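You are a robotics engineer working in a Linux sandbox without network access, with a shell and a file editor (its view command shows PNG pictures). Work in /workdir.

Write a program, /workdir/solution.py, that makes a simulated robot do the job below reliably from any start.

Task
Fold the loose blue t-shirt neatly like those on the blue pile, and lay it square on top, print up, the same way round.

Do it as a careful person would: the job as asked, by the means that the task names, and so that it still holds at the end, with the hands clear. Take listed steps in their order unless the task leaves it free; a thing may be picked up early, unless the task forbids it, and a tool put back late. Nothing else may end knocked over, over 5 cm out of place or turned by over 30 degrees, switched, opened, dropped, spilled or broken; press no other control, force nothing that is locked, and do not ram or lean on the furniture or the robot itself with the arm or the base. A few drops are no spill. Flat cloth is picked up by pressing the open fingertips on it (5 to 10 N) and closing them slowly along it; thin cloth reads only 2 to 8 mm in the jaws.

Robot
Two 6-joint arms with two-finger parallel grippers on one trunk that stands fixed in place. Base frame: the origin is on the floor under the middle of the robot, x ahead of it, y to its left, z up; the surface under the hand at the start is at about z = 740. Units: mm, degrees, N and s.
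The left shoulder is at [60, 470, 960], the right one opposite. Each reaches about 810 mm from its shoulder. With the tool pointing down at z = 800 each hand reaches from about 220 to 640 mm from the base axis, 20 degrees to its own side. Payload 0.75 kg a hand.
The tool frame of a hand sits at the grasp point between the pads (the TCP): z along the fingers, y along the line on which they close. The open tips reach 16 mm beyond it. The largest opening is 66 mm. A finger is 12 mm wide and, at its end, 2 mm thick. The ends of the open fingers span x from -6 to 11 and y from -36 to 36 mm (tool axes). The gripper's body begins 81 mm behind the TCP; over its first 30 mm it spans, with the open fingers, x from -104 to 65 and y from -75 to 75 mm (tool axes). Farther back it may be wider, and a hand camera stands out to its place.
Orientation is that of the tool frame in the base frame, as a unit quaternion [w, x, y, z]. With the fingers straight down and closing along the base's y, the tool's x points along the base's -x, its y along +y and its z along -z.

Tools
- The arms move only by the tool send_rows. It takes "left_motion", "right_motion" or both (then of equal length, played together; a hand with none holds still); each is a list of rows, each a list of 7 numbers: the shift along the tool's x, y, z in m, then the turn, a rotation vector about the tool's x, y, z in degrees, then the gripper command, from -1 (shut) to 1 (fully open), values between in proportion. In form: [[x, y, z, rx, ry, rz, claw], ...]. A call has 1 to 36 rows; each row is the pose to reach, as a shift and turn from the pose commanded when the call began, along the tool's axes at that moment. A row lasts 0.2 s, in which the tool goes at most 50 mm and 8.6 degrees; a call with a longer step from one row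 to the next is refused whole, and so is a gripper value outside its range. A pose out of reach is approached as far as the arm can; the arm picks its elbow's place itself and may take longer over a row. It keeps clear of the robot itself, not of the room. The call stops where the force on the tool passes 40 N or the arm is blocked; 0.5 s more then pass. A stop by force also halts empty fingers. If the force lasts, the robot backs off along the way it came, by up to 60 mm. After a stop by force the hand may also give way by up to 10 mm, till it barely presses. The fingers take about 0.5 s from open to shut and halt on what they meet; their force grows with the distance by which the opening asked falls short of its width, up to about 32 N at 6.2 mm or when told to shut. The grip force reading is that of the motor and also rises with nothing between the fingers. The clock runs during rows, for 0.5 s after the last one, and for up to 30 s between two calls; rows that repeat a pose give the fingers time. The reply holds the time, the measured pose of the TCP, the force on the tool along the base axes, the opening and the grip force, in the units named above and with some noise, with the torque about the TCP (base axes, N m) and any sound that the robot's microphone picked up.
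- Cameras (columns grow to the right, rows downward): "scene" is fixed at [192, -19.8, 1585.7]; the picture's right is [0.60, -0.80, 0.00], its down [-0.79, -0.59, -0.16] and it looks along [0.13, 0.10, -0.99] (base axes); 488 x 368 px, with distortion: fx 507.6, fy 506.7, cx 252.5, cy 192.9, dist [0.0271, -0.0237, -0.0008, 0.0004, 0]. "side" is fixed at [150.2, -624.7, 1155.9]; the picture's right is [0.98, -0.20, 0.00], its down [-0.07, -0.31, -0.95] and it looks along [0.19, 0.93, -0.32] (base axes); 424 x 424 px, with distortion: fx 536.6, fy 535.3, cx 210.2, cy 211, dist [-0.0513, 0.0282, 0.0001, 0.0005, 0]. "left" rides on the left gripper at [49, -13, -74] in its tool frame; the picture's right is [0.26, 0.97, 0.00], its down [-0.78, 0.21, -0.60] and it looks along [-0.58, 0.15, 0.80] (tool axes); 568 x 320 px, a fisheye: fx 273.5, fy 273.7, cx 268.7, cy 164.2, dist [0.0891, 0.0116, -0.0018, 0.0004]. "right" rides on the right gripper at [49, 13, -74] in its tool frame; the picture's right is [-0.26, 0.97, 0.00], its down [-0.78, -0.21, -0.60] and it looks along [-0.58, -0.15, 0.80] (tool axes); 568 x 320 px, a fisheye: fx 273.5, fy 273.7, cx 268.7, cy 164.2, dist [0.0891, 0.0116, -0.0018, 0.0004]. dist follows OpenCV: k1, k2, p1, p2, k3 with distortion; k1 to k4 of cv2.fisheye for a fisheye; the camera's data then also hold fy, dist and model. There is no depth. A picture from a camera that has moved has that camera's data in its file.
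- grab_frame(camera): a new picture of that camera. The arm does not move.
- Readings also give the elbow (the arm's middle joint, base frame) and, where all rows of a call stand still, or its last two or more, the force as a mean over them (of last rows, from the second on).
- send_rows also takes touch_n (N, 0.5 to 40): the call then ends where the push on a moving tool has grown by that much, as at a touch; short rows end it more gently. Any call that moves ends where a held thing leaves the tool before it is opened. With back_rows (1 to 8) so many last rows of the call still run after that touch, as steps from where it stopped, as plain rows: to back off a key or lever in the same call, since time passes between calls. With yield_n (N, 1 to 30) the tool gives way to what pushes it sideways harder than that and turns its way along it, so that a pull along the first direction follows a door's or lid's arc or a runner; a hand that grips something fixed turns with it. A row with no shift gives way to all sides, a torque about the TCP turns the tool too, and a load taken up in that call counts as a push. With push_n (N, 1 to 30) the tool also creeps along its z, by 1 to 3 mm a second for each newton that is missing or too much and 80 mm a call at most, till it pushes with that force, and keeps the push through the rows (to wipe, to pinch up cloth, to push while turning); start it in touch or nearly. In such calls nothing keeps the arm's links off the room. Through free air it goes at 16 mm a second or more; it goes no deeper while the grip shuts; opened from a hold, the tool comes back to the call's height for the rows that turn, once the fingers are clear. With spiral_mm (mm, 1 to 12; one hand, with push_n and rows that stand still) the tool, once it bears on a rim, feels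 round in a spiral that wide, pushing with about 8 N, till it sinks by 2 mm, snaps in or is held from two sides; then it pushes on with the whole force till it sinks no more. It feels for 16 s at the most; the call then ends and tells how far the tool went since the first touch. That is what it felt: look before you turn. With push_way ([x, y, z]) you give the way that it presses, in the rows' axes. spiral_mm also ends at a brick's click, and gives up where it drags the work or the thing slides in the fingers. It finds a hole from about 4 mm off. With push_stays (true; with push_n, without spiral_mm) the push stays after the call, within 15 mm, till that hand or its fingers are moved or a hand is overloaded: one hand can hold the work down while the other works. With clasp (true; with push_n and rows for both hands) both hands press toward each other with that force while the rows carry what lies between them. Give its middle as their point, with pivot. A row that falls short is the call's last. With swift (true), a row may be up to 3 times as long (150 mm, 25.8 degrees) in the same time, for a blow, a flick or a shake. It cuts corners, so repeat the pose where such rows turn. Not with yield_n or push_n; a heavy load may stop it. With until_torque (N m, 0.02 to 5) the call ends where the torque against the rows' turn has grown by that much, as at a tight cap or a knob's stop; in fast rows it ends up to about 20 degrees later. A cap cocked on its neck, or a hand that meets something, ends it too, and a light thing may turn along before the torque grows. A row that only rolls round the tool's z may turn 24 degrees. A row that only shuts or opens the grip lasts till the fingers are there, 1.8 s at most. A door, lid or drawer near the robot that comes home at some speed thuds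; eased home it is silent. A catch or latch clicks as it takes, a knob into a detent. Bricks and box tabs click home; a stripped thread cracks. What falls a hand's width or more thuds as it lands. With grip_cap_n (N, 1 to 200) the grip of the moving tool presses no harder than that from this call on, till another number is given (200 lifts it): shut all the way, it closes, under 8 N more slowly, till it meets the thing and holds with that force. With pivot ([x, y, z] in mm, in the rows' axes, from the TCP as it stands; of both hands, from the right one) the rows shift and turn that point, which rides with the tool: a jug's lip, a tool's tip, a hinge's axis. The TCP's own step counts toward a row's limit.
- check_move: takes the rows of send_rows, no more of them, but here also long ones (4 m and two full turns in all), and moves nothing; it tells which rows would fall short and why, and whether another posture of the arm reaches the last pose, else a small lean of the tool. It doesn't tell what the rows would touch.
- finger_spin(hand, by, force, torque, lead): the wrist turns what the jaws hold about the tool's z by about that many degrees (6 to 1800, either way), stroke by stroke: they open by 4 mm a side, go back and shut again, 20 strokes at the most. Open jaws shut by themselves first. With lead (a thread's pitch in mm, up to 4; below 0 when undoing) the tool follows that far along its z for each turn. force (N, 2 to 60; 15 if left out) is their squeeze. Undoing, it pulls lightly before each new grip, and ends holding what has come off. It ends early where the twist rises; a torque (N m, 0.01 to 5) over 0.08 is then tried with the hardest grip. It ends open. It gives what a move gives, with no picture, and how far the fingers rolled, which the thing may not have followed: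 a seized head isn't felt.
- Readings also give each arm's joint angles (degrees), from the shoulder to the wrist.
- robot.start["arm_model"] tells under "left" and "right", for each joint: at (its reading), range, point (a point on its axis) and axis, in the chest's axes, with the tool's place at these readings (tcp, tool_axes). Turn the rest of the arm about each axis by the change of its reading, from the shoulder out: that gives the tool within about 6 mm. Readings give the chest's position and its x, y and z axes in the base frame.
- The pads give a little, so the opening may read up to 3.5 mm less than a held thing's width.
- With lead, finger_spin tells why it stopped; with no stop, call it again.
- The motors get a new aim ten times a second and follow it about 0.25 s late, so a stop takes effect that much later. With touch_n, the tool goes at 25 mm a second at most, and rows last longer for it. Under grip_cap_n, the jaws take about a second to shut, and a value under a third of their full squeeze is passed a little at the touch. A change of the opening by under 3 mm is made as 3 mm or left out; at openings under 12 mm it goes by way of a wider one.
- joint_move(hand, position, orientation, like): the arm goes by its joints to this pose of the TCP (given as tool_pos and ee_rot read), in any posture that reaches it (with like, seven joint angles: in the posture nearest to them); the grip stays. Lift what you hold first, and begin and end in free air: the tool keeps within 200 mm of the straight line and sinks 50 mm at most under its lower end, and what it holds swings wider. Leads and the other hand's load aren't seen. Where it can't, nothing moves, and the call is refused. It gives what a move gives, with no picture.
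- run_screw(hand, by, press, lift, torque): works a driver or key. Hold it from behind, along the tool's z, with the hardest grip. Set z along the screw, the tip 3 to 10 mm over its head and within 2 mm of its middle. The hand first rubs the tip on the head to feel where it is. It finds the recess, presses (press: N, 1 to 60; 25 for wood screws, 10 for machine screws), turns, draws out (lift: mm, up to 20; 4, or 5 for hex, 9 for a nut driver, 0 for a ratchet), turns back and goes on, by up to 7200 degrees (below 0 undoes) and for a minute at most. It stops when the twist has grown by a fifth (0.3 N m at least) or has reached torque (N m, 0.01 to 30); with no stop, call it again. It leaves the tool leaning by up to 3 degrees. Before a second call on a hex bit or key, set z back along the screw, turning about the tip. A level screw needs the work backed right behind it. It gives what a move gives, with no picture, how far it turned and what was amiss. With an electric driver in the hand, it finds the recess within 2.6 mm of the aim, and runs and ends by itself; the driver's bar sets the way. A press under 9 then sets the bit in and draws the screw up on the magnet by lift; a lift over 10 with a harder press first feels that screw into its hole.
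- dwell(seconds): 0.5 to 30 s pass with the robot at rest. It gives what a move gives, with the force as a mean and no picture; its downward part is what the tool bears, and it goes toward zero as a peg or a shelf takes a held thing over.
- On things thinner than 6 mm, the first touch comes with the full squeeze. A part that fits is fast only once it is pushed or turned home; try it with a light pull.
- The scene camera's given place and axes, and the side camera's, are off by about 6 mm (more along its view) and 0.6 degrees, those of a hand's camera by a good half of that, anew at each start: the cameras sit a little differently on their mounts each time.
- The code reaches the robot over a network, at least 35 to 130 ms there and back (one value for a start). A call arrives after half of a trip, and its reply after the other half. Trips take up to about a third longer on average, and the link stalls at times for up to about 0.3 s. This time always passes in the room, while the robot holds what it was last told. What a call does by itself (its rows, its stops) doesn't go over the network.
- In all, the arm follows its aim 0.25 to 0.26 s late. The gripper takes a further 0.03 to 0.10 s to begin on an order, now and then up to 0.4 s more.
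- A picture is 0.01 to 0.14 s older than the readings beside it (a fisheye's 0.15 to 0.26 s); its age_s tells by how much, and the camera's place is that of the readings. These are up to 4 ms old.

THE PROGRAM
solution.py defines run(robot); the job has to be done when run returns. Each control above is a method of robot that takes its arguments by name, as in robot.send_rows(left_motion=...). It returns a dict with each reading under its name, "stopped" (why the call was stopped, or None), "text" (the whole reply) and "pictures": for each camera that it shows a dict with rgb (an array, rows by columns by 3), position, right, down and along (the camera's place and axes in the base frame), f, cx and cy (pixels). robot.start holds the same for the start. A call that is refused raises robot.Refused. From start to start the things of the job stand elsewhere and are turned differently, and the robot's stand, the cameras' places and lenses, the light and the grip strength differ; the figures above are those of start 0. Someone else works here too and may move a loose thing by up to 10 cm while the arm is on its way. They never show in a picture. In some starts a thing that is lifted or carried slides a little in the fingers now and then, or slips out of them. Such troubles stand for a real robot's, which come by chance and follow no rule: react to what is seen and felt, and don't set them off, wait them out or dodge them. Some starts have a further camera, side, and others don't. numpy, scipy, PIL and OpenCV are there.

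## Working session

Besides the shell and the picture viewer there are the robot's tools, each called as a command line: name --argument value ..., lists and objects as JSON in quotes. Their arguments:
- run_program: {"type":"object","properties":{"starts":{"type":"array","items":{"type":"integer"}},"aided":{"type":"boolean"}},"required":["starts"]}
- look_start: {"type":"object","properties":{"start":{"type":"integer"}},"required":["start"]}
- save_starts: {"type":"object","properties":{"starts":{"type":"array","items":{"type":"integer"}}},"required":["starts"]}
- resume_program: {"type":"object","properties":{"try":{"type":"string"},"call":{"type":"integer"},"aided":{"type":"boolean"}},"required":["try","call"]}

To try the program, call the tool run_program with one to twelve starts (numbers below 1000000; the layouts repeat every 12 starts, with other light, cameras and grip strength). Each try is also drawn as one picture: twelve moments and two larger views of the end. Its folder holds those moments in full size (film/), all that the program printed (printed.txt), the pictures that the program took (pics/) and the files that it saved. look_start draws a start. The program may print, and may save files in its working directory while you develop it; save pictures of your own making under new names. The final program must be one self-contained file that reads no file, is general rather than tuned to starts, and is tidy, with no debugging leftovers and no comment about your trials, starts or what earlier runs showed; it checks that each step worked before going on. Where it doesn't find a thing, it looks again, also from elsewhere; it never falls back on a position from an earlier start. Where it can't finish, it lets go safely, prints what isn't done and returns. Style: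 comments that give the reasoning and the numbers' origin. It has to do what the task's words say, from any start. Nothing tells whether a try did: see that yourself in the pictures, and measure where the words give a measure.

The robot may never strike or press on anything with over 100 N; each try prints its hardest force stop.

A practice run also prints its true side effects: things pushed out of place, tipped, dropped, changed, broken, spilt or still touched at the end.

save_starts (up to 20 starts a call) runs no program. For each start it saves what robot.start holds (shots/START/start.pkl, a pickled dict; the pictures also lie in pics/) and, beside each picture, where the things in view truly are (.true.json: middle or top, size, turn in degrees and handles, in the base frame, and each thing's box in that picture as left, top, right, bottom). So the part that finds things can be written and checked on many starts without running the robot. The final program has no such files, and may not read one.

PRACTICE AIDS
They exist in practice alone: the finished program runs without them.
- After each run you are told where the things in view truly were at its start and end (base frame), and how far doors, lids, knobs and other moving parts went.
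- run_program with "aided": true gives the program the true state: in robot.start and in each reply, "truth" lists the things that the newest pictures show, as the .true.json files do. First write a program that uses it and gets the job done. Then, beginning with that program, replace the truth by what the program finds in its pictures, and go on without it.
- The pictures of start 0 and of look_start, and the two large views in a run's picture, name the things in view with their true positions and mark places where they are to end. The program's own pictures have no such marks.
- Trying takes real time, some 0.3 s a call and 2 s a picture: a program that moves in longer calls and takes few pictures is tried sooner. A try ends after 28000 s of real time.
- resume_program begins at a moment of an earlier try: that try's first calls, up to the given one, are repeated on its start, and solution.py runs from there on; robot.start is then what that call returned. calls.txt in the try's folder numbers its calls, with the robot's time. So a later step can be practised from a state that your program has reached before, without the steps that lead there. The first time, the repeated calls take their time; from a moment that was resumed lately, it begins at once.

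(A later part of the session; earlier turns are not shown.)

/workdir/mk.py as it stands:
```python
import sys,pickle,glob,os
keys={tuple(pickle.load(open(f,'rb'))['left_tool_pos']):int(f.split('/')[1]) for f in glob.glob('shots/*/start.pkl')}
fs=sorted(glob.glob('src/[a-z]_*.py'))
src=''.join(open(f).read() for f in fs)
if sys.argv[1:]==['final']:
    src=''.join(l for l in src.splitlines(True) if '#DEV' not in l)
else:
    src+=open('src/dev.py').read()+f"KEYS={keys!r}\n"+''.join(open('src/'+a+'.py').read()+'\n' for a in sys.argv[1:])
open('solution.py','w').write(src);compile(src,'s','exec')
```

```bash
cd /workdir && cat src/d_fold.py src/x2.py src/dev.py; cat tm.py
```

```text
# ----------------------------------------------------------------- folding

HALF_WIDTH = 92     # the shirts on the pile are 189 mm wide and 229 mm long


def hand_on(side):
    return 'left' if side > 0 else 'right'


def locate(arms, outline, frame, reach=60):
    """Where the shirt, with this outline, has got to from frame."""
    frame, fit = match(arms.picture('scene'), outline, frame, (225, 0), 290, reach, range(-14, 15), 2)
    log('locate', frame.origin[:2].round(), frame.heading, round(fit, 2))  #DEV
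    if fit < 0.85:
        raise Trouble('the shirt does not lie as it should')
    return frame


def corner_spot(frame, outline, side):
    """Across the side seam at the hem, for the hand from the other side; None if it can't get there.

    The hand leans toward the robot, which keeps its body off the base plate.
    """
    hand = hand_on(-side)
    for azimuth in (150, 140, 130):
        spot = Spot(hand, outline, frame, (20, 166.5 * side), (VAR['a'], 155 * side), azimuth * side, 48, least=14)
        if level_posture(hand, spot.place(), frame.heading + spot.azimuth, spare=VAR['spare']):
            return spot
    return None


def pull_aside(arms, frame, outline, side, edge, by):
    """Pulls the shirt toward a side by its edge there, a little below its middle, so the hem leads."""
    hand = hand_on(side)
    spot = Spot(hand, outline, frame, (170, edge * side), (170, (edge - 9) * side), 0, 40)
    pinch(arms, [spot])
    arms.play({hand: [pose(hand, spot.place(CLOTH + 12) + [0, side * by * u, 0], spot.rot)
                      for u in np.linspace(0, 1, 3 + int(by / 15))]})
    let_go(arms, [hand], 40)
    arms.park()
    return locate(arms, outline, frame.shifted(np.array([0, side * (by + 15)])))


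def fold_side(arms, frame, outline, side, widths, y_goal):
    """Turns one side over the back by hem and cuff, leaving these widths there. Gives the frame."""
    for _ in range(2):
        if corner_spot(frame, outline, side) is None:
            edge = max(-side * outline[outline[:, 0] < 100, 1])
            frame = pull_aside(arms, frame, outline, -side, edge, max(70 + side * frame.origin[1], 10))
    corner, cuff = corner_spot(frame, outline, side), np.array([315, 238 * side])
    if corner is None:
        raise Trouble('a corner of the hem is out of reach')
    # Across the middle of the cuff: one finger 11 mm off the cloth, the other 33 mm on it.
    spots = [corner, Spot(hand_on(side), outline, frame, cuff, cuff - 11 * unit(118 * side)[:2], 28 * side)]
    pinch(arms, spots)

    # The shirt is pulled straight and to where the cuff's hand reaches across it; pushed cloth
    # would buckle. Pinching has already drawn it 20 mm toward the hands.
    held = np.mean([s.at for s in spots], axis=0)
    shift = Frame((VAR['x0'], y_goal - 20 * side), 0)(*held) - frame(*held)
    shift[1] = side * max(side * shift[1], 15)
    shift[0] = max(shift[0], -0.5 * abs(shift[1]))
    paths = {s.hand: [] for s in spots}
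    for s in spots:
        own = s.frame.origin - frame.origin
        for u in np.linspace(0, 1, 4 + int(abs(shift[1]) / 15 + abs(frame.heading) / 4)):
            now = Frame(frame(*held) + shift * u + own, frame.heading * (1 - u)).moved(*-held)
            paths[s.hand].append(pose(s.hand, now(*s.at, CLOTH + 15), posture(now.heading + s.azimuth, s.least)))
    arms.play(paths)
    show(arms, 'drag')  #DEV

    # The cloth leaves the jaws where the inner finger stood. A fold takes up twice its depth, and
    # 14 mm more go into its round edge. The hands turn with the edges, which are mirrored.
    paths = {}
    for s, width, inner, end in zip(spots, widths, (VAR['inner'], 211), (VAR['end'], -28)):
        start, travel = arms.goal[s.hand][0], 2 * (inner - width) - 14
        paths[s.hand] = [pose(s.hand, start + [0, -side * travel * (1 - np.cos(u * np.pi)) / 2,
                                               (15 + 0.25 * travel) * np.sin(u * np.pi) + 3 * u],
                              posture(s.azimuth * (1 - u) + end * side * u, s.least))
                         for u in np.linspace(0, 1, 17)[1:]]
    arms.play(paths)
    show(arms, 'end')  #DEV
    arms.picture('scene')  #DEV
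    brush_off(arms, {corner.hand: 30 * unit(-90 * side), hand_on(side): 42 * unit(-85 * side)}, 36)
    arms.park()
    return Frame(frame(*held) + shift, 0).moved(*-held).moved(0, 20 * side)


def fold_sides(arms):
    frame = find_shirt(arms)
    # The hand that crosses over to the hem reaches the side that lies nearer the middle.
    side = -1 if frame.origin[1] > 0 else 1
    frame = fold_side(arms, frame, SHIRT, side, (HALF_WIDTH, HALF_WIDTH), 70 * side)

    outline = SHIRT.copy()
    folded = side * outline[:, 1] > HALF_WIDTH
    outline[folded] = [(424 if a > 100 else 0, side * HALF_WIDTH) for a, _ in outline[folded]]
    frame = locate(arms, outline, frame)
    rim = frame.local(silhouette(arms, frame, (225, 0)))
    first = np.array([side_at(rim, side, a) + side_at(rim, -side, min(a, 190)) - 166.5 for a in (40, 190, 360)])
    log('first', first.round())  #DEV
    truth('first')  #DEV
    widths = np.clip(2 * HALF_WIDTH - first[[0, 2]], HALF_WIDTH - 6, HALF_WIDTH + 4)
    return fold_side(arms, frame, outline, -side, widths, 0)


def find_strip(arms, frame):
    """The frame of the shirt with both sides folded (origin at the middle of the hem), and its rim."""
    points = silhouette(arms, frame, (225, 0))
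    for _ in range(2):
        rim = frame.local(points)
        near, far = [(side_at(rim, 1, a) - side_at(rim, -1, a)) / 2 for a in (70, 360)]
        frame = frame.moved(70, near, bearing((290, far - near))).moved(-70, 0)
        rim = frame.local(points)
        frame = frame.moved(np.median(rim[(abs(rim[:, 1]) < 60) & (rim[:, 0] < 200), 0]), 0)
    rim = frame.local(points)
    log('strip', frame.origin[:2].round(), round(frame.heading, 1), 'len', rim[:, 0].max().round(),  #DEV
        'w', [round(side_at(rim, 1, a) + side_at(rim, -1, a)) for a in (35, 120, 220, 300, 380)])  #DEV
    truth('second')  #DEV
    return frame, rim


def fold_in_half(arms, frame, rim):
    """Lays the collar end over the hem, by both shoulder corners, which brings the print up."""
    shoulders, hems = [], []
    for side in (1, -1):
        diagonal = unit(45 * side)[:2]
        corner = rim[np.argmax(rim @ diagonal)]
        shoulders.append(Spot(hand_on(side), rim, frame, corner, corner - 14 * diagonal, -45 * side, opening=40, z=TABLE + 7))
        # The hands lean inward as they land, which keeps their bodies apart.
        hems.append(Spot(hand_on(side), rim, frame, (12, side * side_at(rim, side, 30)), (25, side * 85), -128 * side,
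                         opening=66, top=CLOTH + 2, z=TABLE + 5, least=36))
    log('corners', [s.edge.round() for s in shoulders])  #DEV
    aim(arms, hems)
    arms.play({s.hand: s.hover([110]) for s in hems})
    arms.play({s.hand: [pose(s.hand, frame(230, SIDE[s.hand] * 110, CLOTH + 130), posture(frame.heading - 90 * SIDE[s.hand], 40), 40)] for s in hems})
    pinch(arms, shoulders)
    paths = {}
    for s, hem in zip(shoulders, hems):
        side, paths[s.hand] = SIDE[s.hand], []
        # The corner was drawn 18 mm along its diagonal into the jaws.
        start = s.place(CLOTH + 12)
        end = hem.frame(440 - s.at[0] + VAR['land'], s.at[1] - 11 * side, CLOTH + 28) - hem.lag
        for u in np.linspace(0, 1, 25)[1:]:
            tip = start + (end - start) * (1 - np.cos(u * np.pi)) / 2 + [0, -side * 6 * np.sin(u * np.pi), 120 * np.sin(u * np.pi)]
            k = np.clip((u - 0.1) / 0.7, 0, 1)
            tilt = tilt_of(s.rot) * (1 - k) + 36 * k + 8 * np.sin(k * np.pi)
            paths[s.hand].append(pose(s.hand, tip, posture(frame.heading - side * (45 + 83 * k), tilt)))
    arms.play(paths)
    show(arms, 'land')  #DEV
    arms.picture('scene')  #DEV
    brush_off(arms, {h: 24 * unit(frame.heading + 140 * SIDE[h]) for h in HANDS}, 30, gap=12)
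    arms.park()

VAR={}
def run(robot):
    arms=Arms(robot);k=which(robot);VAR.update(a=28,spare=12,x0=208,inner=(140,148)[k%2],end=185,land=-5);log(VAR)
    try:
        arms.park();F,rim=find_strip(arms,fold_sides(arms))
        fold_in_half(arms,F,rim);arms.picture('scene');truth('half')
    except Trouble as e:
        log('TROUBLE',e);print(e)

def log(*a):
    with open('log.txt','a') as f: print(*a,file=f)
def show(arms,tag,hs=HANDS):
    l=arms.last
    log(tag,'t',l['time_s'],*[f"| {h[0]} {arms.goal[h][0].round(0)} e{arms.lag(h).round(0)} F{np.round(l[h+'_contact_force'])} w{l[h+'_gripper_width']}" for h in hs])
TRUTH={};N=[0]
def dev_picture(rep):
    N[0]+='scene' in rep['pictures']
    for t in rep.get('truth',[]):
        if t['name']=='blue t-shirt':TRUTH['shirt']=t
        elif t['centre'][2]>785:TRUTH['pile']=t
def truth(tag):
    log('MARK',tag,N[0])
    if 'shirt' in TRUTH:log('TRUTH',tag,{k:(np.round(v).astype(int).tolist()) for k,v in TRUTH['shirt'].items() if k in('corners','top_z','own_corners','neck')})
def which(robot):
    p=np.array(robot.start['left_tool_pos']);return KEYS[min(KEYS,key=lambda k:np.linalg.norm(p-k))]
# usage: tm.py run marks(comma) scale cols xr yr [z]: the scene picture last taken before each mark
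import sys,glob,os;from geo import *
sc=float(sys.argv[3]);cols=int(sys.argv[4]);xr=eval(sys.argv[5]);yr=eval(sys.argv[6]);z=float(sys.argv[7]) if sys.argv[7:] else 748;ims=[]
for m in sys.argv[2].split(','):
  for r in sorted(glob.glob(f'/workdir/runs/{sys.argv[1]}*'),key=lambda r:int(r.split('start')[1])):
    fs=sorted(glob.glob(r+'/pics/*scene.png'));t,_,o=m.partition('-')
    n=[int(l.split()[2]) for l in open(r+'/log.txt') if l.startswith('MARK '+t+' ')]
    if n:
        f=fs[n[-1]-int(o or 0)];im=top(loadpic(f),z,xr,yr,sc);cv2.putText(im,r.split('start')[1]+' '+os.path.basename(f)[:3],(3,14),0,0.45,(0,255,255),1);ims.append(im)
while len(ims)%cols:ims.append(ims[0]*0)
cv2.imwrite('/workdir/m.png',np.vstack([np.hstack(ims[i:i+cols]) for i in range(0,len(ims),cols)]))
```

```bash
cd /workdir && python mk.py x2 && cat geo.py && cat mm.py tv2.py zv.py && cat dev/e10.py
```

```text
import numpy as np,cv2,pickle,json
def project(p,P):
    P=np.asarray(P,float);d=P-np.asarray(p['position'])
    x=d@np.asarray(p['right']);y=d@np.asarray(p['down']);z=d@np.asarray(p['along'])
    k=np.asarray(p.get('dist',[0]*5),float)
    if p.get('model')=='fisheye':
        r=np.hypot(x,y)+1e-9;t=np.arctan2(r,z);t2=t*t
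        td=t*(1+t2*(k[0]+t2*(k[1]+t2*(k[2]+t2*k[3]))));a,b=x/r*td,y/r*td;ok=t<1.35
    else:
        ok=z>1;z=np.where(ok,z,1);x=x/z;y=y/z;r2=x*x+y*y;ok&=r2<1.2
        s=1+r2*(k[0]+r2*(k[1]+r2*k[4]))
        a=x*s+2*k[2]*x*y+k[3]*(r2+2*x*x);b=y*s+k[2]*(r2+2*y*y)+2*k[3]*x*y
    return np.where(ok,p['cx']+p['f']*a,-1e4),np.where(ok,p['cy']+p.get('fy',p['f'])*b,-1e4)
def top(p,z=742,xr=(50,850),yr=(-500,750),s=1.0):
    xs=np.arange(xr[1],xr[0],-s);ys=np.arange(yr[1],yr[0],-s)
    Y,X=np.meshgrid(ys,xs);u,v=project(p,np.stack([X,Y,np.full_like(X,z)],-1))
    return cv2.remap(np.ascontiguousarray(p['rgb'][:,:,::-1]),u.astype('f4'),v.astype('f4'),cv2.INTER_CUBIC)
def grid(im,xr=(50,850),yr=(-500,750),s=1.0,step=100):
    for x in range(-1000,1000,step):
        if xr[0]<x<xr[1]:
            r=int((xr[1]-x)/s);im[r,::4]=255;cv2.putText(im,str(x),(0,r),0,0.4,(0,255,255),1)
    for y in range(-1000,1000,step):
        if yr[0]<y<yr[1]:
            c=int((yr[1]-y)/s);im[::4,c]=255;cv2.putText(im,str(y),(c,10),0,0.4,(0,255,255),1)
    return im
def start(i): return pickle.load(open(f'/workdir/shots/{i}/start.pkl','rb'))
def loadpic(fn):
    p=json.load(open(fn[:-4]+'.json'));p['rgb']=cv2.imread(fn)[:,:,::-1];return p
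# usage: mm.py cols scale run:cams:lo:hi ...
import sys,glob,cv2,numpy as np,os
cols=int(sys.argv[1]);sc=float(sys.argv[2]);fs=[]
for a in sys.argv[3:]:
    r,cams,lo,hi=(a.split(':')+['0','9999'])[:4] if a.count(':')<3 else a.split(':')
    for d in sorted(glob.glob(f'/workdir/runs/{r}')):
        fs+=[f for f in sorted(glob.glob(d+'/pics/*.png')) if os.path.basename(f)[:-4].split('_')[1] in cams.split(',') and int(lo)<=int(os.path.basename(f).split('_')[0])<=int(hi)]
w,h=int(568*sc),int(330*sc)
C=np.zeros((h*((len(fs)+cols-1)//cols),w*cols,3),np.uint8)
for k,f in enumerate(fs):
    im=cv2.imread(f);s=min(w/im.shape[1],h/im.shape[0]);im=cv2.resize(im,(int(im.shape[1]*s),int(im.shape[0]*s)),interpolation=cv2.INTER_AREA if s<1 else cv2.INTER_CUBIC)
    cv2.putText(im,f.split('/')[-3].split('start')[-1]+':'+os.path.basename(f)[:-4],(3,14),0,0.45,(0,255,255),1)
    C[k//cols*h:k//cols*h+im.shape[0],k%cols*w:k%cols*w+im.shape[1]]=im
cv2.imwrite('/workdir/m.png',C);print(len(fs),C.shape)
# usage: tv2.py run_prefix idxlist scale cols xr yr
import sys,glob,os;from geo import *
idx=eval(sys.argv[2]);sc=float(sys.argv[3]);cols=int(sys.argv[4]);xr=eval(sys.argv[5]);yr=eval(sys.argv[6]);ims=[]
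for r in sorted(glob.glob(f'/workdir/runs/{sys.argv[1]}*')):
    fs=sorted(glob.glob(r+'/pics/*scene.png'))
    for i in idx:
        if i<len(fs):
            f=fs[i];im=top(loadpic(f),745,xr,yr,sc);cv2.putText(im,os.path.basename(r)[4:]+' '+os.path.basename(f)[:3],(3,14),0,0.45,(0,255,255),1);ims.append(im)
while len(ims)%cols:ims.append(ims[0]*0)
cv2.imwrite('/workdir/m.png',np.vstack([np.hstack(ims[i:i+cols]) for i in range(0,len(ims),cols)]))
# usage: zv.py z xlo xhi ylo yhi scale cols files...
import sys,glob,os;from geo import *
z,x0,x1,y0,y1,sc=map(float,sys.argv[1:7]);cols=int(sys.argv[7]);ims=[]
for a in sys.argv[8:]:
  for f in sorted(glob.glob('/workdir/runs/'+a.replace(':','/pics/')+'*.png')):
    im=top(loadpic(f),z,(x0,x1),(y0,y1),sc);cv2.putText(im,f.split('/')[-3]+' '+os.path.basename(f)[:-4],(3,14),0,0.45,(0,255,255),1);ims.append(im)
while len(ims)%cols:ims.append(ims[0]*0)
cv2.imwrite('/workdir/m.png',np.vstack([np.hstack(ims[i:i+cols]) for i in range(0,len(ims),cols)]))
def rows(h,pts):
    P=[]
    for tip,az in pts:
        Q=lean(h,tip,ori(az,0));P.append((tcp(tip,Q),Q,-1))
    return P
def grab(b,W,opening=40,a0=-5):
    h='left';p=W(a0,0);o=pinch_ori(h,p,W.ang-90,span=0);log(o)
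    pinch(b,{h:(p,ori(*o[1:]))},opening,snap=True)
def finish(b):
    release(b,['left'],30)
    b.go(left=([300,400,1040],ori(0,0)));b.snap('left')
    b.go(left=([300,680,1010],ori(-30,0)));b.snap('scene','side','left');log(shirt(b.last))
def hang(b,W,Pf,L=230):
    h='left';grab(b,W)
    b.play({h:rows(h,[(W(a,0,z),W.ang-90) for a,z in ((-5,790),(-10,830),(-25,870),(-45,910),(-60,950),(-70,990))])});b.show('up',[h]);b.snap('scene','side')
    t0=W(-70,0,990);t1=Pf(L+60,0,1045);P=[]
    for u in np.linspace(0,1,25)[1:]:
        tip=t0+(t1-t0)*u;tip[2]=min(1045,990+u*250);P.append((tip,(1-u)*(W.ang-90)+u*(Pf.ang+90)))
    b.play({h:rows(h,P)});b.show('over',[h]);b.snap('scene','side')
    P=rows(h,[(Pf(a,0,z),Pf.ang+90) for a,z in ((L+60,1010),(L+55,980),(L+45,950),(L+20,930),(L-10,915),(L-40,900),(L-70,885),(L-100,870),(L-130,855),(L-160,842),(L-185,832),(25,826),(8,822))])
    b.play({h:P[:7]});b.show('brush',[h]);b.snap('scene','side')
    b.play({h:P[7:]});b.show('laid',[h]);b.snap('scene','side')
    finish(b)
def tow(b,W,Pf,L=230,ell=165):
    h='left';grab(b,W)
    A0=W(-ell,0)[:2];th0=np.radians(W.ang);A2=Pf(L+ell+10,0)[:2];d=lambda t:np.array([np.cos(t),np.sin(t)])
    A1=A0+d(th0)*200;M=np.array([A2[0]-10,A2[1]-260])
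    # axle path: smooth curve
    ts=np.linspace(0,1,30)[1:,None];B=(1-ts)**3*A0+3*ts*(1-ts)**2*(A0+d(th0)*260)+3*ts**2*(1-ts)*(A2-[0,330])+ts**3*A2
    th=np.unwrap(np.arctan2(*np.gradient(B,axis=0).T[::-1]))
    P=[(np.r_[a+ell*d(t),765],np.degrees(t)-90) for a,t in zip(B,th)]
    b.play({h:rows(h,P[:15])});b.show('tow',[h]);b.snap('scene','side')
    b.play({h:rows(h,P[15:])});b.show('tow',[h]);b.snap('scene','side','left')
    P=[(np.r_[A2+ell*d(t),765+95*min(1,1.3*u)],np.degrees(t)-90) for u,t in zip(np.linspace(0,1,15),np.linspace(th[-1],np.radians(Pf.ang+180),15))]
    b.play({h:rows(h,P)});b.show('pivot',[h]);b.snap('scene','side','left')
    P=rows(h,[(Pf(a,0,z),Pf.ang+90) for a,z in ((L-10,860),(L-40,860),(L-70,855),(L-100,848),(L-130,840),(L-160,832),(L-185,826),(25,824),(8,822))])
    b.play({h:P[:4]});b.show('brush',[h]);b.snap('scene','side')
    b.play({h:P[4:]});b.show('laid',[h]);b.snap('scene','side')
    finish(b)
W0=mkframe((417,-37),4);Pf0=mkframe(mkframe((408,385),21)(-112,0),21)
def finish(b):
    release(b,['left'],30)
    c=Pf0(112,0)
    for az,t in ((90,-45),):
        R=ori(az,t);cam=np.r_[c[:2],1130];b.go(left=(cam-R.apply([49,-13,-74]),R,1.0));b.snap('left')
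    log(shirt(b.last),pile(b.r.start))
def tow1(b,W,Pf,L=230,ell=165):
    h='left';grab(b,W)
    A0=W(-ell,0)[:2];th0=np.radians(W.ang);A2=Pf(L+ell+20,0)[:2];d=lambda t:np.array([np.cos(t),np.sin(t)])
    ts=np.linspace(0,1,30)[1:,None];B=(1-ts)**3*A0+3*ts*(1-ts)**2*(A0+d(th0)*260)+3*ts**2*(1-ts)*(A2-[0,330])+ts**3*A2
    th=np.unwrap(np.arctan2(*np.gradient(B,axis=0).T[::-1]))
    P=[(np.r_[a+ell*d(t),765],np.degrees(t)-90) for a,t in zip(B,th)]
    b.play({h:rows(h,P)});b.show('tow',[h]);b.snap('left');log(shirt(b.last))
    P=[(np.r_[A2+ell*d(t),765],np.degrees(t)-90) for u,t in zip(np.linspace(0,1,15),np.linspace(th[-1],np.radians(Pf.ang+180),15))]
    b.play({h:rows(h,P)});b.show('pivot',[h]);b.snap('scene','left');log(shirt(b.last))
    P=rows(h,[(Pf(a,0,z),Pf.ang+90) for a,z in ((L+18,795),(L+12,825),(L,850),(L-20,855),(L-45,850),(L-70,845),(L-100,838),(L-130,832),(L-160,828),(L-185,826),(25,824),(0,822))])
    b.play({h:P[:6]});b.show('brush',[h]);b.snap('scene','left');log(shirt(b.last))
    b.play({h:P[6:]});b.show('laid',[h])
    finish(b)
def tow2(b,W,Pf,L=230,ell=165):
    h='left';p=W(-5,0);R=lean(h,np.r_[p[:2],735],ori(W.ang+90,0));b.go(left=([350,200,950],ori(30,0)));pinch(b,{h:(p,R)},40)
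    d=lambda t:np.array([np.cos(t),np.sin(t)]);A0=W(-ell,0)[:2];th0=np.radians(W.ang)
    A1=A0+d(th0)*200
    P=[(np.r_[A0+(A1-A0)*u+ell*d(th0),765],W.ang+90) for u in np.linspace(0,1,8)]
    P+=[(np.r_[A1+ell*d(t),765],np.degrees(t)+90) for t in np.linspace(th0,np.radians(Pf.ang-180),22)]
    b.play({h:rows(h,P)});b.show('pivot',[h])
    release(b,[h],30);park(b);b.snap('scene');log(shirt(b.last))
```

run_program --starts '[0,1,2,3,4,5]' --aided true

```text
start 0: the program ran to its end; ended at 75 s after 66 calls; force stops 0; side effects: print tee is still touched; picture: runs/020_start0/film.png
truly, at the start (base frame, mm): blue t-shirt middle [457.0, -1.0, 742.0], its own corners (two of the hem, then the upper outer ends) [[304.0, -242.0, 742.0], [180.0, 67.0, 742.0], [469.0, 276.0, 743.0], [657.0, -192.0, 743.0]], the middle of its top edge [645.0, 75.0, 742.0], 100% lying open; folded blue t-shirt middle [363.0, 419.0, 792.0], turned -88.0 degrees; folded blue t-shirt middle [376.0, 420.0, 771.0], turned -87.0 degrees; folded blue t-shirt middle [369.0, 423.0, 750.0], turned -90.0 degrees
truly, at the end (base frame, mm): blue t-shirt middle [423.0, 13.0, 748.0], its own corners (two of the hem, then the upper outer ends) [[212.0, -3.0, 748.0], [213.0, 47.0, 753.0], [510.0, -51.0, 748.0], [520.0, 66.0, 764.0]], the middle of its top edge [625.0, 2.0, 742.0], 51% lying open; folded blue t-shirt middle [376.0, 420.0, 771.0], turned -87.0 degrees; folded blue t-shirt middle [363.0, 419.0, 792.0], turned -88.0 degrees; folded blue t-shirt middle [369.0, 423.0, 750.0], turned -90.0 degrees
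the cloth could not be aimed at

start 1: the program ran to its end; ended at 72 s after 61 calls; force stops 1, the hardest at 40 N; side effects: print tee is still touched; picture: runs/020_start1/film.png
truly, at the start (base frame, mm): blue t-shirt middle [432.0, 64.0, 742.0], its own corners (two of the hem, then the upper outer ends) [[191.0, -89.0, 742.0], [211.0, 244.0, 742.0], [562.0, 309.0, 743.0], [532.0, -195.0, 743.0]], the middle of its top edge [635.0, 52.0, 742.0], 100% lying open
truly, at the end (base frame, mm): blue t-shirt middle [444.0, -6.0, 747.0], its own corners (two of the hem, then the upper outer ends) [[224.0, -27.0, 756.0], [226.0, 11.0, 753.0], [554.0, -20.0, 764.0], [574.0, -8.0, 759.0]], the middle of its top edge [641.0, 0.0, 742.0], 56% lying open
a move was stopped: stopped in row 4 (left hand): the force on the tool passed its limit at 40 N (the readings are from after the stop); the commanded pose is now the measured one

start 2: the program ran to its end; ended at 68 s after 54 calls; force stops 0; side effects: none; picture: runs/020_start2/film.png
truly, at the start (base frame, mm): blue t-shirt middle [458.0, 93.0, 742.0], its own corners (two of the hem, then the upper outer ends) [[243.0, -95.0, 742.0], [212.0, 237.0, 742.0], [549.0, 355.0, 743.0], [596.0, -148.0, 743.0]], the middle of its top edge [660.0, 112.0, 742.0], 100% lying open
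truly, at the end (base frame, mm): blue t-shirt middle [422.0, -11.0, 748.0], its own corners (two of the hem, then the upper outer ends) [[214.0, -37.0, 747.0], [203.0, 1.0, 753.0], [530.0, -29.0, 758.0], [518.0, 59.0, 754.0]], the middle of its top edge [618.0, 1.0, 742.0], 51% lying open
the cloth is not where it was seen

start 3: the program ran to its end; ended at 28 s after 31 calls; force stops 0; side effects: print tee is still touched; picture: runs/020_start3/film.png
truly, at the start (base frame, mm): blue t-shirt middle [438.0, 28.0, 742.0], its own corners (two of the hem, then the upper outer ends) [[197.0, -123.0, 742.0], [218.0, 209.0, 742.0], [569.0, 273.0, 743.0], [537.0, -231.0, 743.0]], the middle of its top edge [641.0, 16.0, 742.0], 100% lying open; folded blue t-shirt middle [375.0, 505.0, 792.0], turned -114.0 degrees
truly, at the end (base frame, mm): blue t-shirt middle [438.0, 19.0, 742.0], its own corners (two of the hem, then the upper outer ends) [[192.0, -123.0, 742.0], [222.0, 205.0, 742.0], [575.0, 259.0, 741.0], [532.0, -231.0, 753.0]], the middle of its top edge [638.0, 0.0, 742.0], 100% lying open
the cloth could not be pinched

start 4: the program ran to its end; ended at 97 s after 79 calls; force stops 0; side effects: none; picture: runs/020_start4/film.png
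truly, at the start (base frame, mm): blue t-shirt middle [451.0, 41.0, 742.0], its own corners (two of the hem, then the upper outer ends) [[212.0, -115.0, 742.0], [228.0, 218.0, 742.0], [578.0, 287.0, 743.0], [554.0, -217.0, 743.0]], the middle of its top edge [654.0, 31.0, 742.0], 100% lying open; folded blue t-shirt middle [339.0, 468.0, 792.0], turned -106.0 degrees; folded blue t-shirt middle [347.0, 460.0, 771.0], turned -105.0 degrees; folded blue t-shirt middle [342.0, 469.0, 750.0], turned -108.0 degrees
truly, at the end (base frame, mm): blue t-shirt middle [310.0, -34.0, 755.0], its own corners (two of the hem, then the upper outer ends) [[211.0, -93.0, 745.0], [239.0, -11.0, 749.0], [314.0, -59.0, 745.0], [313.0, -69.0, 755.0]], the middle of its top edge [211.0, -67.0, 761.0], 28% lying open; folded blue t-shirt middle [339.0, 468.0, 792.0], turned -106.0 degrees; folded blue t-shirt middle [347.0, 460.0, 771.0], turned -105.0 degrees; folded blue t-shirt middle [342.0, 469.0, 750.0], turned -108.0 degrees

start 5: the program ran to its end; ended at 90 s after 74 calls; force stops 0; side effects: none; picture: runs/020_start5/film.png
truly, at the start (base frame, mm): blue t-shirt middle [446.0, -66.0, 742.0], its own corners (two of the hem, then the upper outer ends) [[228.0, -250.0, 742.0], [202.0, 82.0, 742.0], [541.0, 194.0, 743.0], [580.0, -308.0, 743.0]], the middle of its top edge [648.0, -50.0, 742.0], 100% lying open; folded blue t-shirt middle [395.0, 393.0, 792.0], turned -90.0 degrees
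truly, at the end (base frame, mm): blue t-shirt middle [315.0, 8.0, 755.0], its own corners (two of the hem, then the upper outer ends) [[230.0, 3.0, 748.0], [221.0, 27.0, 752.0], [343.0, 37.0, 755.0], [347.0, 11.0, 745.0]], the middle of its top edge [211.0, 6.0, 747.0], 27% lying open; folded blue t-shirt middle [395.0, 393.0, 792.0], turned -90.0 degrees; folded blue t-shirt middle [407.0, 392.0, 771.0], turned -89.0 degrees; folded blue t-shirt middle [399.0, 396.0, 750.0], turned -92.0 degrees
```

```bash
cd /workdir && for i in 0 1 2 3; do echo == $i; cut -c1-200 runs/020_start$i/log.txt; done; python tm.py 020 first,second,half 2 6 "(150,700)" "(-280,280)"
```

```text
== 0
{'a': 28, 'spare': 12, 'x0': 208, 'inner': 140, 'end': 185, 'land': -5}
shirt [250. -94.] 21.5 0.98
aim right [-8.  4.] 2 1.0 lag [3. 2. 3.] tilt 14.0
aim left [-16.   3.] 6 0.99 lag [ 2. -3.  8.] tilt 0.0
aim left [0. 2.] 6 0.99 lag [-2.  1. -7.] tilt 0.0
down t 11.0 | r [209.  61. 732.] e[ 4.  4. 11.] F[-1. -6. 12.] w48.2 | l [448. 241. 729.] e[ 4. -4. 12.] F[-8.  5. 17.] w43.5
shut t 13.0 | r [209.  61. 732.] e[ 5.  6. 11.] F[ 3.  5. 12.] w3.0 | l [448. 241. 729.] e[ 7. -8. 11.] F[ 8. -4. 13.] w3.8
drag t 16.6 | l [512. 284. 759.] e[-2. -2.  1.] F[-11.   4.   2.] w3.8 | r [228. 209. 759.] e[ 5. -1. -3.] F[3. 7. 1.] w2.5
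end t 20.4 | l [512.  60. 762.] e[-0.  2.  4.] F[-12.  11.   2.] w3.8 | r [228. 127. 762.] e[2. 1. 3.] F[0. 4. 3.] w2.5
felt t 22.8 | r [228. 127. 737.] e[4. 4. 9.] F[2. 3. 9.] w2.2 | l [512.  60. 736.] e[ 3. -1. 10.] F[-3.  3. 10.] w3.8
  brush [5, 6]
  brush [9, 10]
  brush [10, 25]
  brush [11, 16]
  brush [9, 15]
locate [210.  70.] 0.0 0.93
first [90. 90. 90.]
MARK first 4
TRUTH first {'corners': [[202, -86, 743], [551, -167, 741], [619, 169, 748], [208, 174, 742]], 'top_z': 773, 'own_corners': [[202, -86, 743], [209, 110, 749], [519, 26, 755], [551, -167, 741]], 'neck'
aim left [-4.  5.] 0 0.99 lag [ 4. -0.  9.] tilt 14.0
aim right [-9. 10.] 0 1.0 lag [2. 2. 5.] tilt 0.0
down t 40.0 | l [241. -78. 728.] e[-2. -7. 13.] F[-7. 15. 12.] w47.2 | r [ 518. -152.  728.] e[ 4.  5. 13.] F[-11.  -8.  13.] w44.0
shut t 42.0 | l [241. -78. 728.] e[ 0. -8. 13.] F[-6. 11. 10.] w3.2 | r [ 518. -152.  728.] e[ 6.  8. 14.] F[ 2.  2. 11.] w3.2
drag t 44.0 | l [ 232. -130.  759.] e[5. 2. 1.] F[-7. 18.  2.] w3.2 | r [ 519. -198.  759.] e[ -4.   4. -12.] F[14.  9. -6.] w3.2
end t 47.8 | l [232. -51. 762.] e[ 2. -2.  4.] F[-4.  8.  3.] w3.2 | r [519.  21. 762.] e[2. 1. 3.] F[3. 3. 2.] w3.0
felt t 51.1 | l [232. -51. 734.] e[ 2. -3.  9.] F[-4.  9.  8.] w3.2 | r [519.  21. 742.] e[4. 5. 9.] F[ 8. 10.  8.] w3.0
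  brush [10, 5]
  brush [10, 8]
  brush [9, 29]
  brush [10, 29]
  brush [10, 21]
strip [217.  19.] -3.6 len 431.0 w [182, 194, 191, 179, 165]
MARK second 6
TRUTH second {'corners': [[215, -71, 748], [622, -71, 743], [627, 82, 748], [205, 105, 742]], 'top_z': 770, 'own_corners': [[212, -3, 748], [213, 47, 753], [510, -51, 748], [520, 66, 764]], 'neck': [6
corners [array([415.,  77.]), array([420., -70.])]
aim left [ 6. 26.] 0 0.95 lag [0. 2. 4.] tilt 36.0
aim right [-8.  4.] 2 0.98 lag [ 0. -2.  4.] tilt 36.0
aim left [3. 8.] -6 0.96 lag [ 1.  0. -3.] tilt 36.0
aim left [-25.  12.] 4 0.97 lag [-3.  1. -1.] tilt 44.0
aim right [-13.  11.] -2 0.98 lag [-2. -1. -2.] tilt 38.0
aim left [ 15. -21.] -12 0.95 lag [-2. -1.  0.] tilt 30.0
aim right [-2.  2.] -2 0.98 lag [-1.  1. -2.] tilt 36.0
aim left [-17.  13.] 6 0.95 lag [ 1. -0.  4.] tilt 40.0
aim left [ 13. -10.] -12 0.94 lag [-1.  1. -1.] tilt 30.0
TROUBLE the cloth could not be aimed at
== 1
{'a': 28, 'spare': 12, 'x0': 208, 'inner': 148, 'end': 185, 'land': -5}
shirt [192.  77.] -3.5 0.98
aim left [  5. -12.] -4 1.0 lag [ 2. -1.  3.] tilt 14.0
aim right [ 8. -0.] -6 0.99 lag [1. 4. 4.] tilt 0.0
down t 9.2 | l [229. -90. 732.] e[-10.  -3.   8.] F[-10.  21.  12.] w46.4 | r [ 503. -176.  731.] e[ 1.  5. 12.] F[-10.  -6.  12.] w43.6
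shut t 11.4 | l [229. -90. 732.] e[-5. -5.  9.] F[-8. 13.  9.] w2.9 | r [ 503. -176.  731.] e[ 3.  8. 11.] F[-2. -2.  9.] w3.2
drag t 14.4 | l [ 241. -217.  759.] e[ 4. -1.  2.] F[-1.  2.  4.] w2.9 | r [ 536. -279.  759.] e[ -5.   3. -12.] F[13.  6. -5.] w3.2
end t 18.3 | l [ 241. -119.  762.] e[ 1. -1.  2.] F[ 4. -7.  2.] w2.9 | r [536. -55. 762.] e[1. 1. 4.] F[-2. -1.  3.] w2.9
felt t 21.4 | l [ 241. -119.  733.] e[ 2. -5. 11.] F[  5. -12.  10.] w2.9 | r [536. -55. 738.] e[ 3.  3. 10.] F[-14. -12.   9.] w2.9
  brush [6, 7]
  brush [7, 7]
  brush [13, 27]
  brush [9, 25]
  brush [11, 10]
locate [196. -72.] 2.0 0.95
first [62. 90. 94.]
MARK first 4
TRUTH first {'corners': [[223, -160, 751], [627, -153, 744], [541, 197, 742], [199, 84, 742]], 'top_z': 770, 'own_corners': [[221, -91, 756], [199, 84, 742], [541, 197, 742], [563, -54, 768]], 'neck':
aim right [1. 0.] 2 1.0 lag [1. 4. 9.] tilt 14.0
aim left [6. 5.] 2 0.99 lag [ 1. -3.  4.] tilt 0.0
down t 38.4 | r [231.  79. 729.] e[-8.  7. 14.] F[ -7. -13.  12.] w48.2 | l [512. 176. 730.] e[ 2. -4. 11.] F[-2.  1. 11.] w43.6
shut t 40.8 | r [231.  79. 729.] e[-5.  8. 15.] F[ -7. -12.  12.] w3.2 | l [512. 176. 730.] e[ 3. -6. 10.] F[ 3. -2. 10.] w2.5
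drag t 42.7 | l [534. 213. 759.] e[ -6.  -2. -13.] F[16. -9. -5.] w2.5 | r [237. 135. 759.] e[ 2. -2. -3.] F[-2. -5. -0.] w2.9
end t 46.5 | l [534. -14. 762.] e[2. 0. 4.] F[ 4. -4.  3.] w2.5 | r [237.  45. 762.] e[ 0.  2. -1.] F[3. 7. 0.] w2.9
felt t 49.6 | r [237.  45. 734.] e[ 2.  4. 11.] F[-3. -8. 10.] w2.9 | l [534. -14. 743.] e[ 3. -2.  9.] F[ 2. -2.  8.] w2.5
  brush [7, 4]
  brush [9, 6]
  brush [11, 28]
  brush [10, 27]
  brush [10, 20]
strip [208. -14.] 1.7 len 430.0 w [178, 187, 191, 198, 203]
MARK second 6
TRUTH second {'corners': [[216, -98, 753], [629, -104, 744], [627, 98, 746], [213, 75, 752]], 'top_z': 774, 'own_corners': [[221, -29, 757], [226, 11, 753], [551, -21, 764], [571, -9, 759]], 'neck': [
corners [array([407.,  99.]), array([ 406., -100.])]
aim left [ 5. -1.] 6 0.96 lag [-0.  1.  4.] tilt 36.0
aim right [-2.  7.] -4 0.99 lag [-3.  0.  4.] tilt 36.0
aim left [ 19. -10.] -4 0.97 lag [-1. -1.  1.] tilt 26.0
aim right [19.  6.] -2 0.99 lag [1. 0. 4.] tilt 26.0
aim left [14. -5.] -6 0.98 lag [-2. -4.  2.] tilt 34.0
aim right [5. 0.] -2 0.98 lag [-2.  3. -1.] tilt 34.0
aim left [-2.  2.] -8 0.98 lag [-3. -2. -6.] tilt 42.0
TROUBLE a move was stopped: stopped in row 4 (left hand): the force on the tool passed its limit at 40 N (the readings are from after the stop); the commanded pose is now the measured one
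== 2
{'a': 28, 'spare': 12, 'x0': 208, 'inner': 140, 'end': 185, 'land': -5}
shirt [234.  81.] 5.0 0.99
aim left [-1. -0.] -6 0.98 lag [ 0. -0.  4.] tilt 14.0
aim right [-2. -9.] -2 0.99 lag [-2.  2.  1.] tilt 24.0
down t 10.1 | l [274. -69. 722.] e[ 3. -5. 14.] F[-7. 15. 13.] w47.6 | r [ 571. -131.  732.] e[ 0.  8. 14.] F[-10.  -8.  11.] w43.9
shut t 12.3 | l [274. -69. 722.] e[ 4. -7. 15.] F[ 1. -1. 12.] w3.1 | r [ 571. -131.  732.] e[ 2. 12. 14.] F[-4. -3.  8.] w3.1
drag t 16.2 | l [ 235. -205.  759.] e[ 2. -1.  2.] F[ 3. -7.  2.] w3.1 | r [ 526. -288.  759.] e[ -4.   3. -10.] F[14.  6. -6.] w3.1
end t 20.0 | l [ 235. -123.  762.] e[ 2. -2.  3.] F[ 1. -2.  3.] w3.1 | r [526. -64. 762.] e[1. 1. 7.] F[2. 3. 3.] w3.1
felt t 24.2 | l [ 235. -123.  731.] e[ 3. -6. 11.] F[  7. -15.  10.] w3.1 | r [526. -64. 736.] e[ 3.  3. 10.] F[7. 6. 9.] w3.1
  brush [4, 5]
  brush [7, 6]
  brush [12, 30]
  brush [10, 27]
  brush [9, 21]
locate [202. -48.] -2.0 0.94
first [58. 78. 82.]
MARK first 4
TRUTH first {'corners': [[216, -139, 749], [615, -161, 746], [552, 177, 742], [201, 87, 748]], 'top_z': 775, 'own_corners': [[214, -73, 747], [201, 87, 748], [552, 177, 742], [538, -2, 754]], 'neck': 
aim right [ -5. -28.] 6 1.0 lag [ 1. -0.  2.] tilt 18.0
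aim left [-6. -8.] -2 1.0 lag [-1. -5.  3.] tilt 0.0
aim right [-0. -4.] 6 0.99 lag [  1.  -3. -12.] tilt 14.0
down t 43.2 | r [243.  75. 725.] e[-4.  7. 14.] F[ -7. -13.  12.] w47.9 | l [523. 167. 728.] e[ 0. -5. 11.] F[-7.  4. 12.] w44.2
shut t 45.2 | r [243.  75. 725.] e[-1.  8. 14.] F[ 2.  7. 11.] w3.1 | l [523. 167. 728.] e[ 2. -9. 11.] F[-0.  0. 10.] w2.4
drag t 46.9 | l [522. 201. 759.] e[ -7.  -2. -13.] F[ 15. -10.  -6.] w2.4 | r [231. 103. 759.] e[ 3. -1.  3.] F[ -7. -19.   4.] w3.1
end t 50.7 | l [522. -15. 762.] e[ 1. -2.  3.] F[-2.  2.  2.] w2.4 | r [231.  29. 762.] e[ 1. -0.  3.] F[-1. -4.  2.] w2.7
felt t 54.0 | r [231.  29. 734.] e[2. 1. 9.] F[-3. -8.  8.] w2.7 | l [522. -15. 739.] e[ 1. -5.  9.] F[-5.  6.  9.] w2.4
  brush [10, 5]
  brush [10, 7]
  brush [9, 25]
  brush [10, 27]
  brush [9, 20]
strip [213. -25.] 6.0 len 423.0 w [150, 183, 186, 185, 187]
MARK second 6
TRUTH second {'corners': [[207, -105, 748], [626, -80, 746], [591, 100, 746], [219, 41, 751]], 'top_z': 775, 'own_corners': [[214, -37, 747], [203, 1, 753], [530, -29, 758], [518, 59, 754]], 'neck': [
corners [array([391.,  94.]), array([409., -89.])]
aim left [-9. 14.] -6 0.67 lag [-1.  1.  5.] tilt 36.0
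TROUBLE the cloth is not where it was seen
== 3
{'a': 28, 'spare': 12, 'x0': 208, 'inner': 148, 'end': 185, 'land': -5}
shirt [205.  44.] -3.5 0.99
aim left [1. 9.] 0 1.0 lag [ 2. -4.  4.] tilt 16.0
aim right [ 1. -7.] -6 1.0 lag [1. 2. 6.] tilt 0.0
down t 9.1 | l [222. -97. 735.] e[ 3. -3. 13.] F[-1.  5. 12.] w47.9 | r [ 509. -214.  730.] e[ 2.  5. 11.] F[-10.  -6.  13.] w43.6
shut t 10.9 | l [222. -97. 735.] e[ 3. -3. 13.] F[-4. 12. 11.] w0.0 | r [ 509. -214.  730.] e[ 4.  8. 12.] F[-5. -3. 11.] w3.2
MISS ['left']
aim left [-12.  -8.] -2 1.0 lag [ 4. -0.  4.] tilt 14.0
SHORT ["left hand out of reach, approached as far as the arm can: row 1 (row 1: the arm would meet the robot's body; short by 3.0 mm and 0.0 degrees)"] {'left': (array([ 213., -112.,  766.]), np.float
aim left [2. 3.] -2 1.0 lag [14.  4.  4.] tilt 14.0
SHORT ["left hand out of reach, approached as far as the arm can: row 1 (row 1: the arm would meet the robot's body; short by 13.0 mm and 0.0 degrees)"] {'left': (array([ 217., -111.,  735.]), np.floa
SHORT ["left hand out of reach, approached as far as the arm can: row 1 (row 1: the arm would meet the robot's body; short by 5.0 mm and 0.0 degrees)"] {'left': (array([ 227., -108.,  763.]), np.float
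SHORT ["left hand out of reach, approached as far as the arm can: row 1 (row 1: the arm would meet the robot's body; short by 7.0 mm and 0.0 degrees)"] {'left': (array([ 227., -108.,  756.]), np.float
SHORT ["left hand out of reach, approached as far as the arm can: row 1 (row 1: the arm would meet the robot's body; short by 8.0 mm and 0.0 degrees)"] {'left': (array([ 227., -108.,  749.]), np.float
SHORT ["left hand out of reach, approached as far as the arm can: row 1 (row 1: the arm would meet the robot's body; short by 7.0 mm and 0.0 degrees)"] {'left': (array([ 227., -108.,  763.]), np.float
SHORT ["left hand out of reach, approached as far as the arm can: row 1 (row 1: the arm would meet the robot's body; short by 7.0 mm and 0.0 degrees)"] {'left': (array([ 227., -108.,  756.]), np.float
down t 18.6 | l [ 227. -108.  756.] e[ 1. -1. 14.] F[-4. 14.  2.] w47.7
shut t 19.6 | l [ 227. -108.  756.] e[-8. -3. 13.] F[-1.  3.  2.] w0.0
MISS ['left']
SHORT ["left hand out of reach, approached as far as the arm can: row 1 (row 1: the arm would meet the robot's body; short by 12.0 mm and 0.0 degrees)"] {'left': (array([ 215., -109.,  766.]), np.floa
aim left [1. 1.] -2 1.0 lag [10.  3. 11.] tilt 14.0
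SHORT ["left hand out of reach, approached as far as the arm can: row 1 (row 1: the arm would meet the robot's body; short by 10.0 mm and 0.0 degrees)"] {'left': (array([ 217., -109.,  735.]), np.floa
SHORT ["left hand out of reach, approached as far as the arm can: row 1 (row 1: the arm would meet the robot's body; short by 5.0 mm and 0.0 degrees)"] {'left': (array([ 225., -106.,  770.]), np.float
SHORT ["left hand out of reach, approached as far as the arm can: row 1 (row 1: the arm would meet the robot's body; short by 7.0 mm and 0.0 degrees)"] {'left': (array([ 225., -106.,  763.]), np.float
SHORT ["left hand out of reach, approached as far as the arm can: row 1 (row 1: the arm would meet the robot's body; short by 7.0 mm and 0.0 degrees)"] {'left': (array([ 225., -106.,  756.]), np.float
SHORT ["left hand out of reach, approached as far as the arm can: row 1 (row 1: the arm would meet the robot's body; short by 7.0 mm and 0.0 degrees)"] {'left': (array([ 224., -106.,  770.]), np.float
SHORT ["left hand out of reach, approached as far as the arm can: row 1 (row 1: the arm would meet the robot's body; short by 6.0 mm and 0.0 degrees)"] {'left': (array([ 224., -106.,  763.]), np.float
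down t 26.6 | l [ 224. -106.  763.] e[ 0.  0. 14.] F[  8. -15.  -2.] w47.3
shut t 27.6 | l [ 224. -106.  763.] e[-13.  -3.  12.] F[  7. -18.  -3.] w0.0
MISS ['left']
TROUBLE the cloth could not be pinched
```

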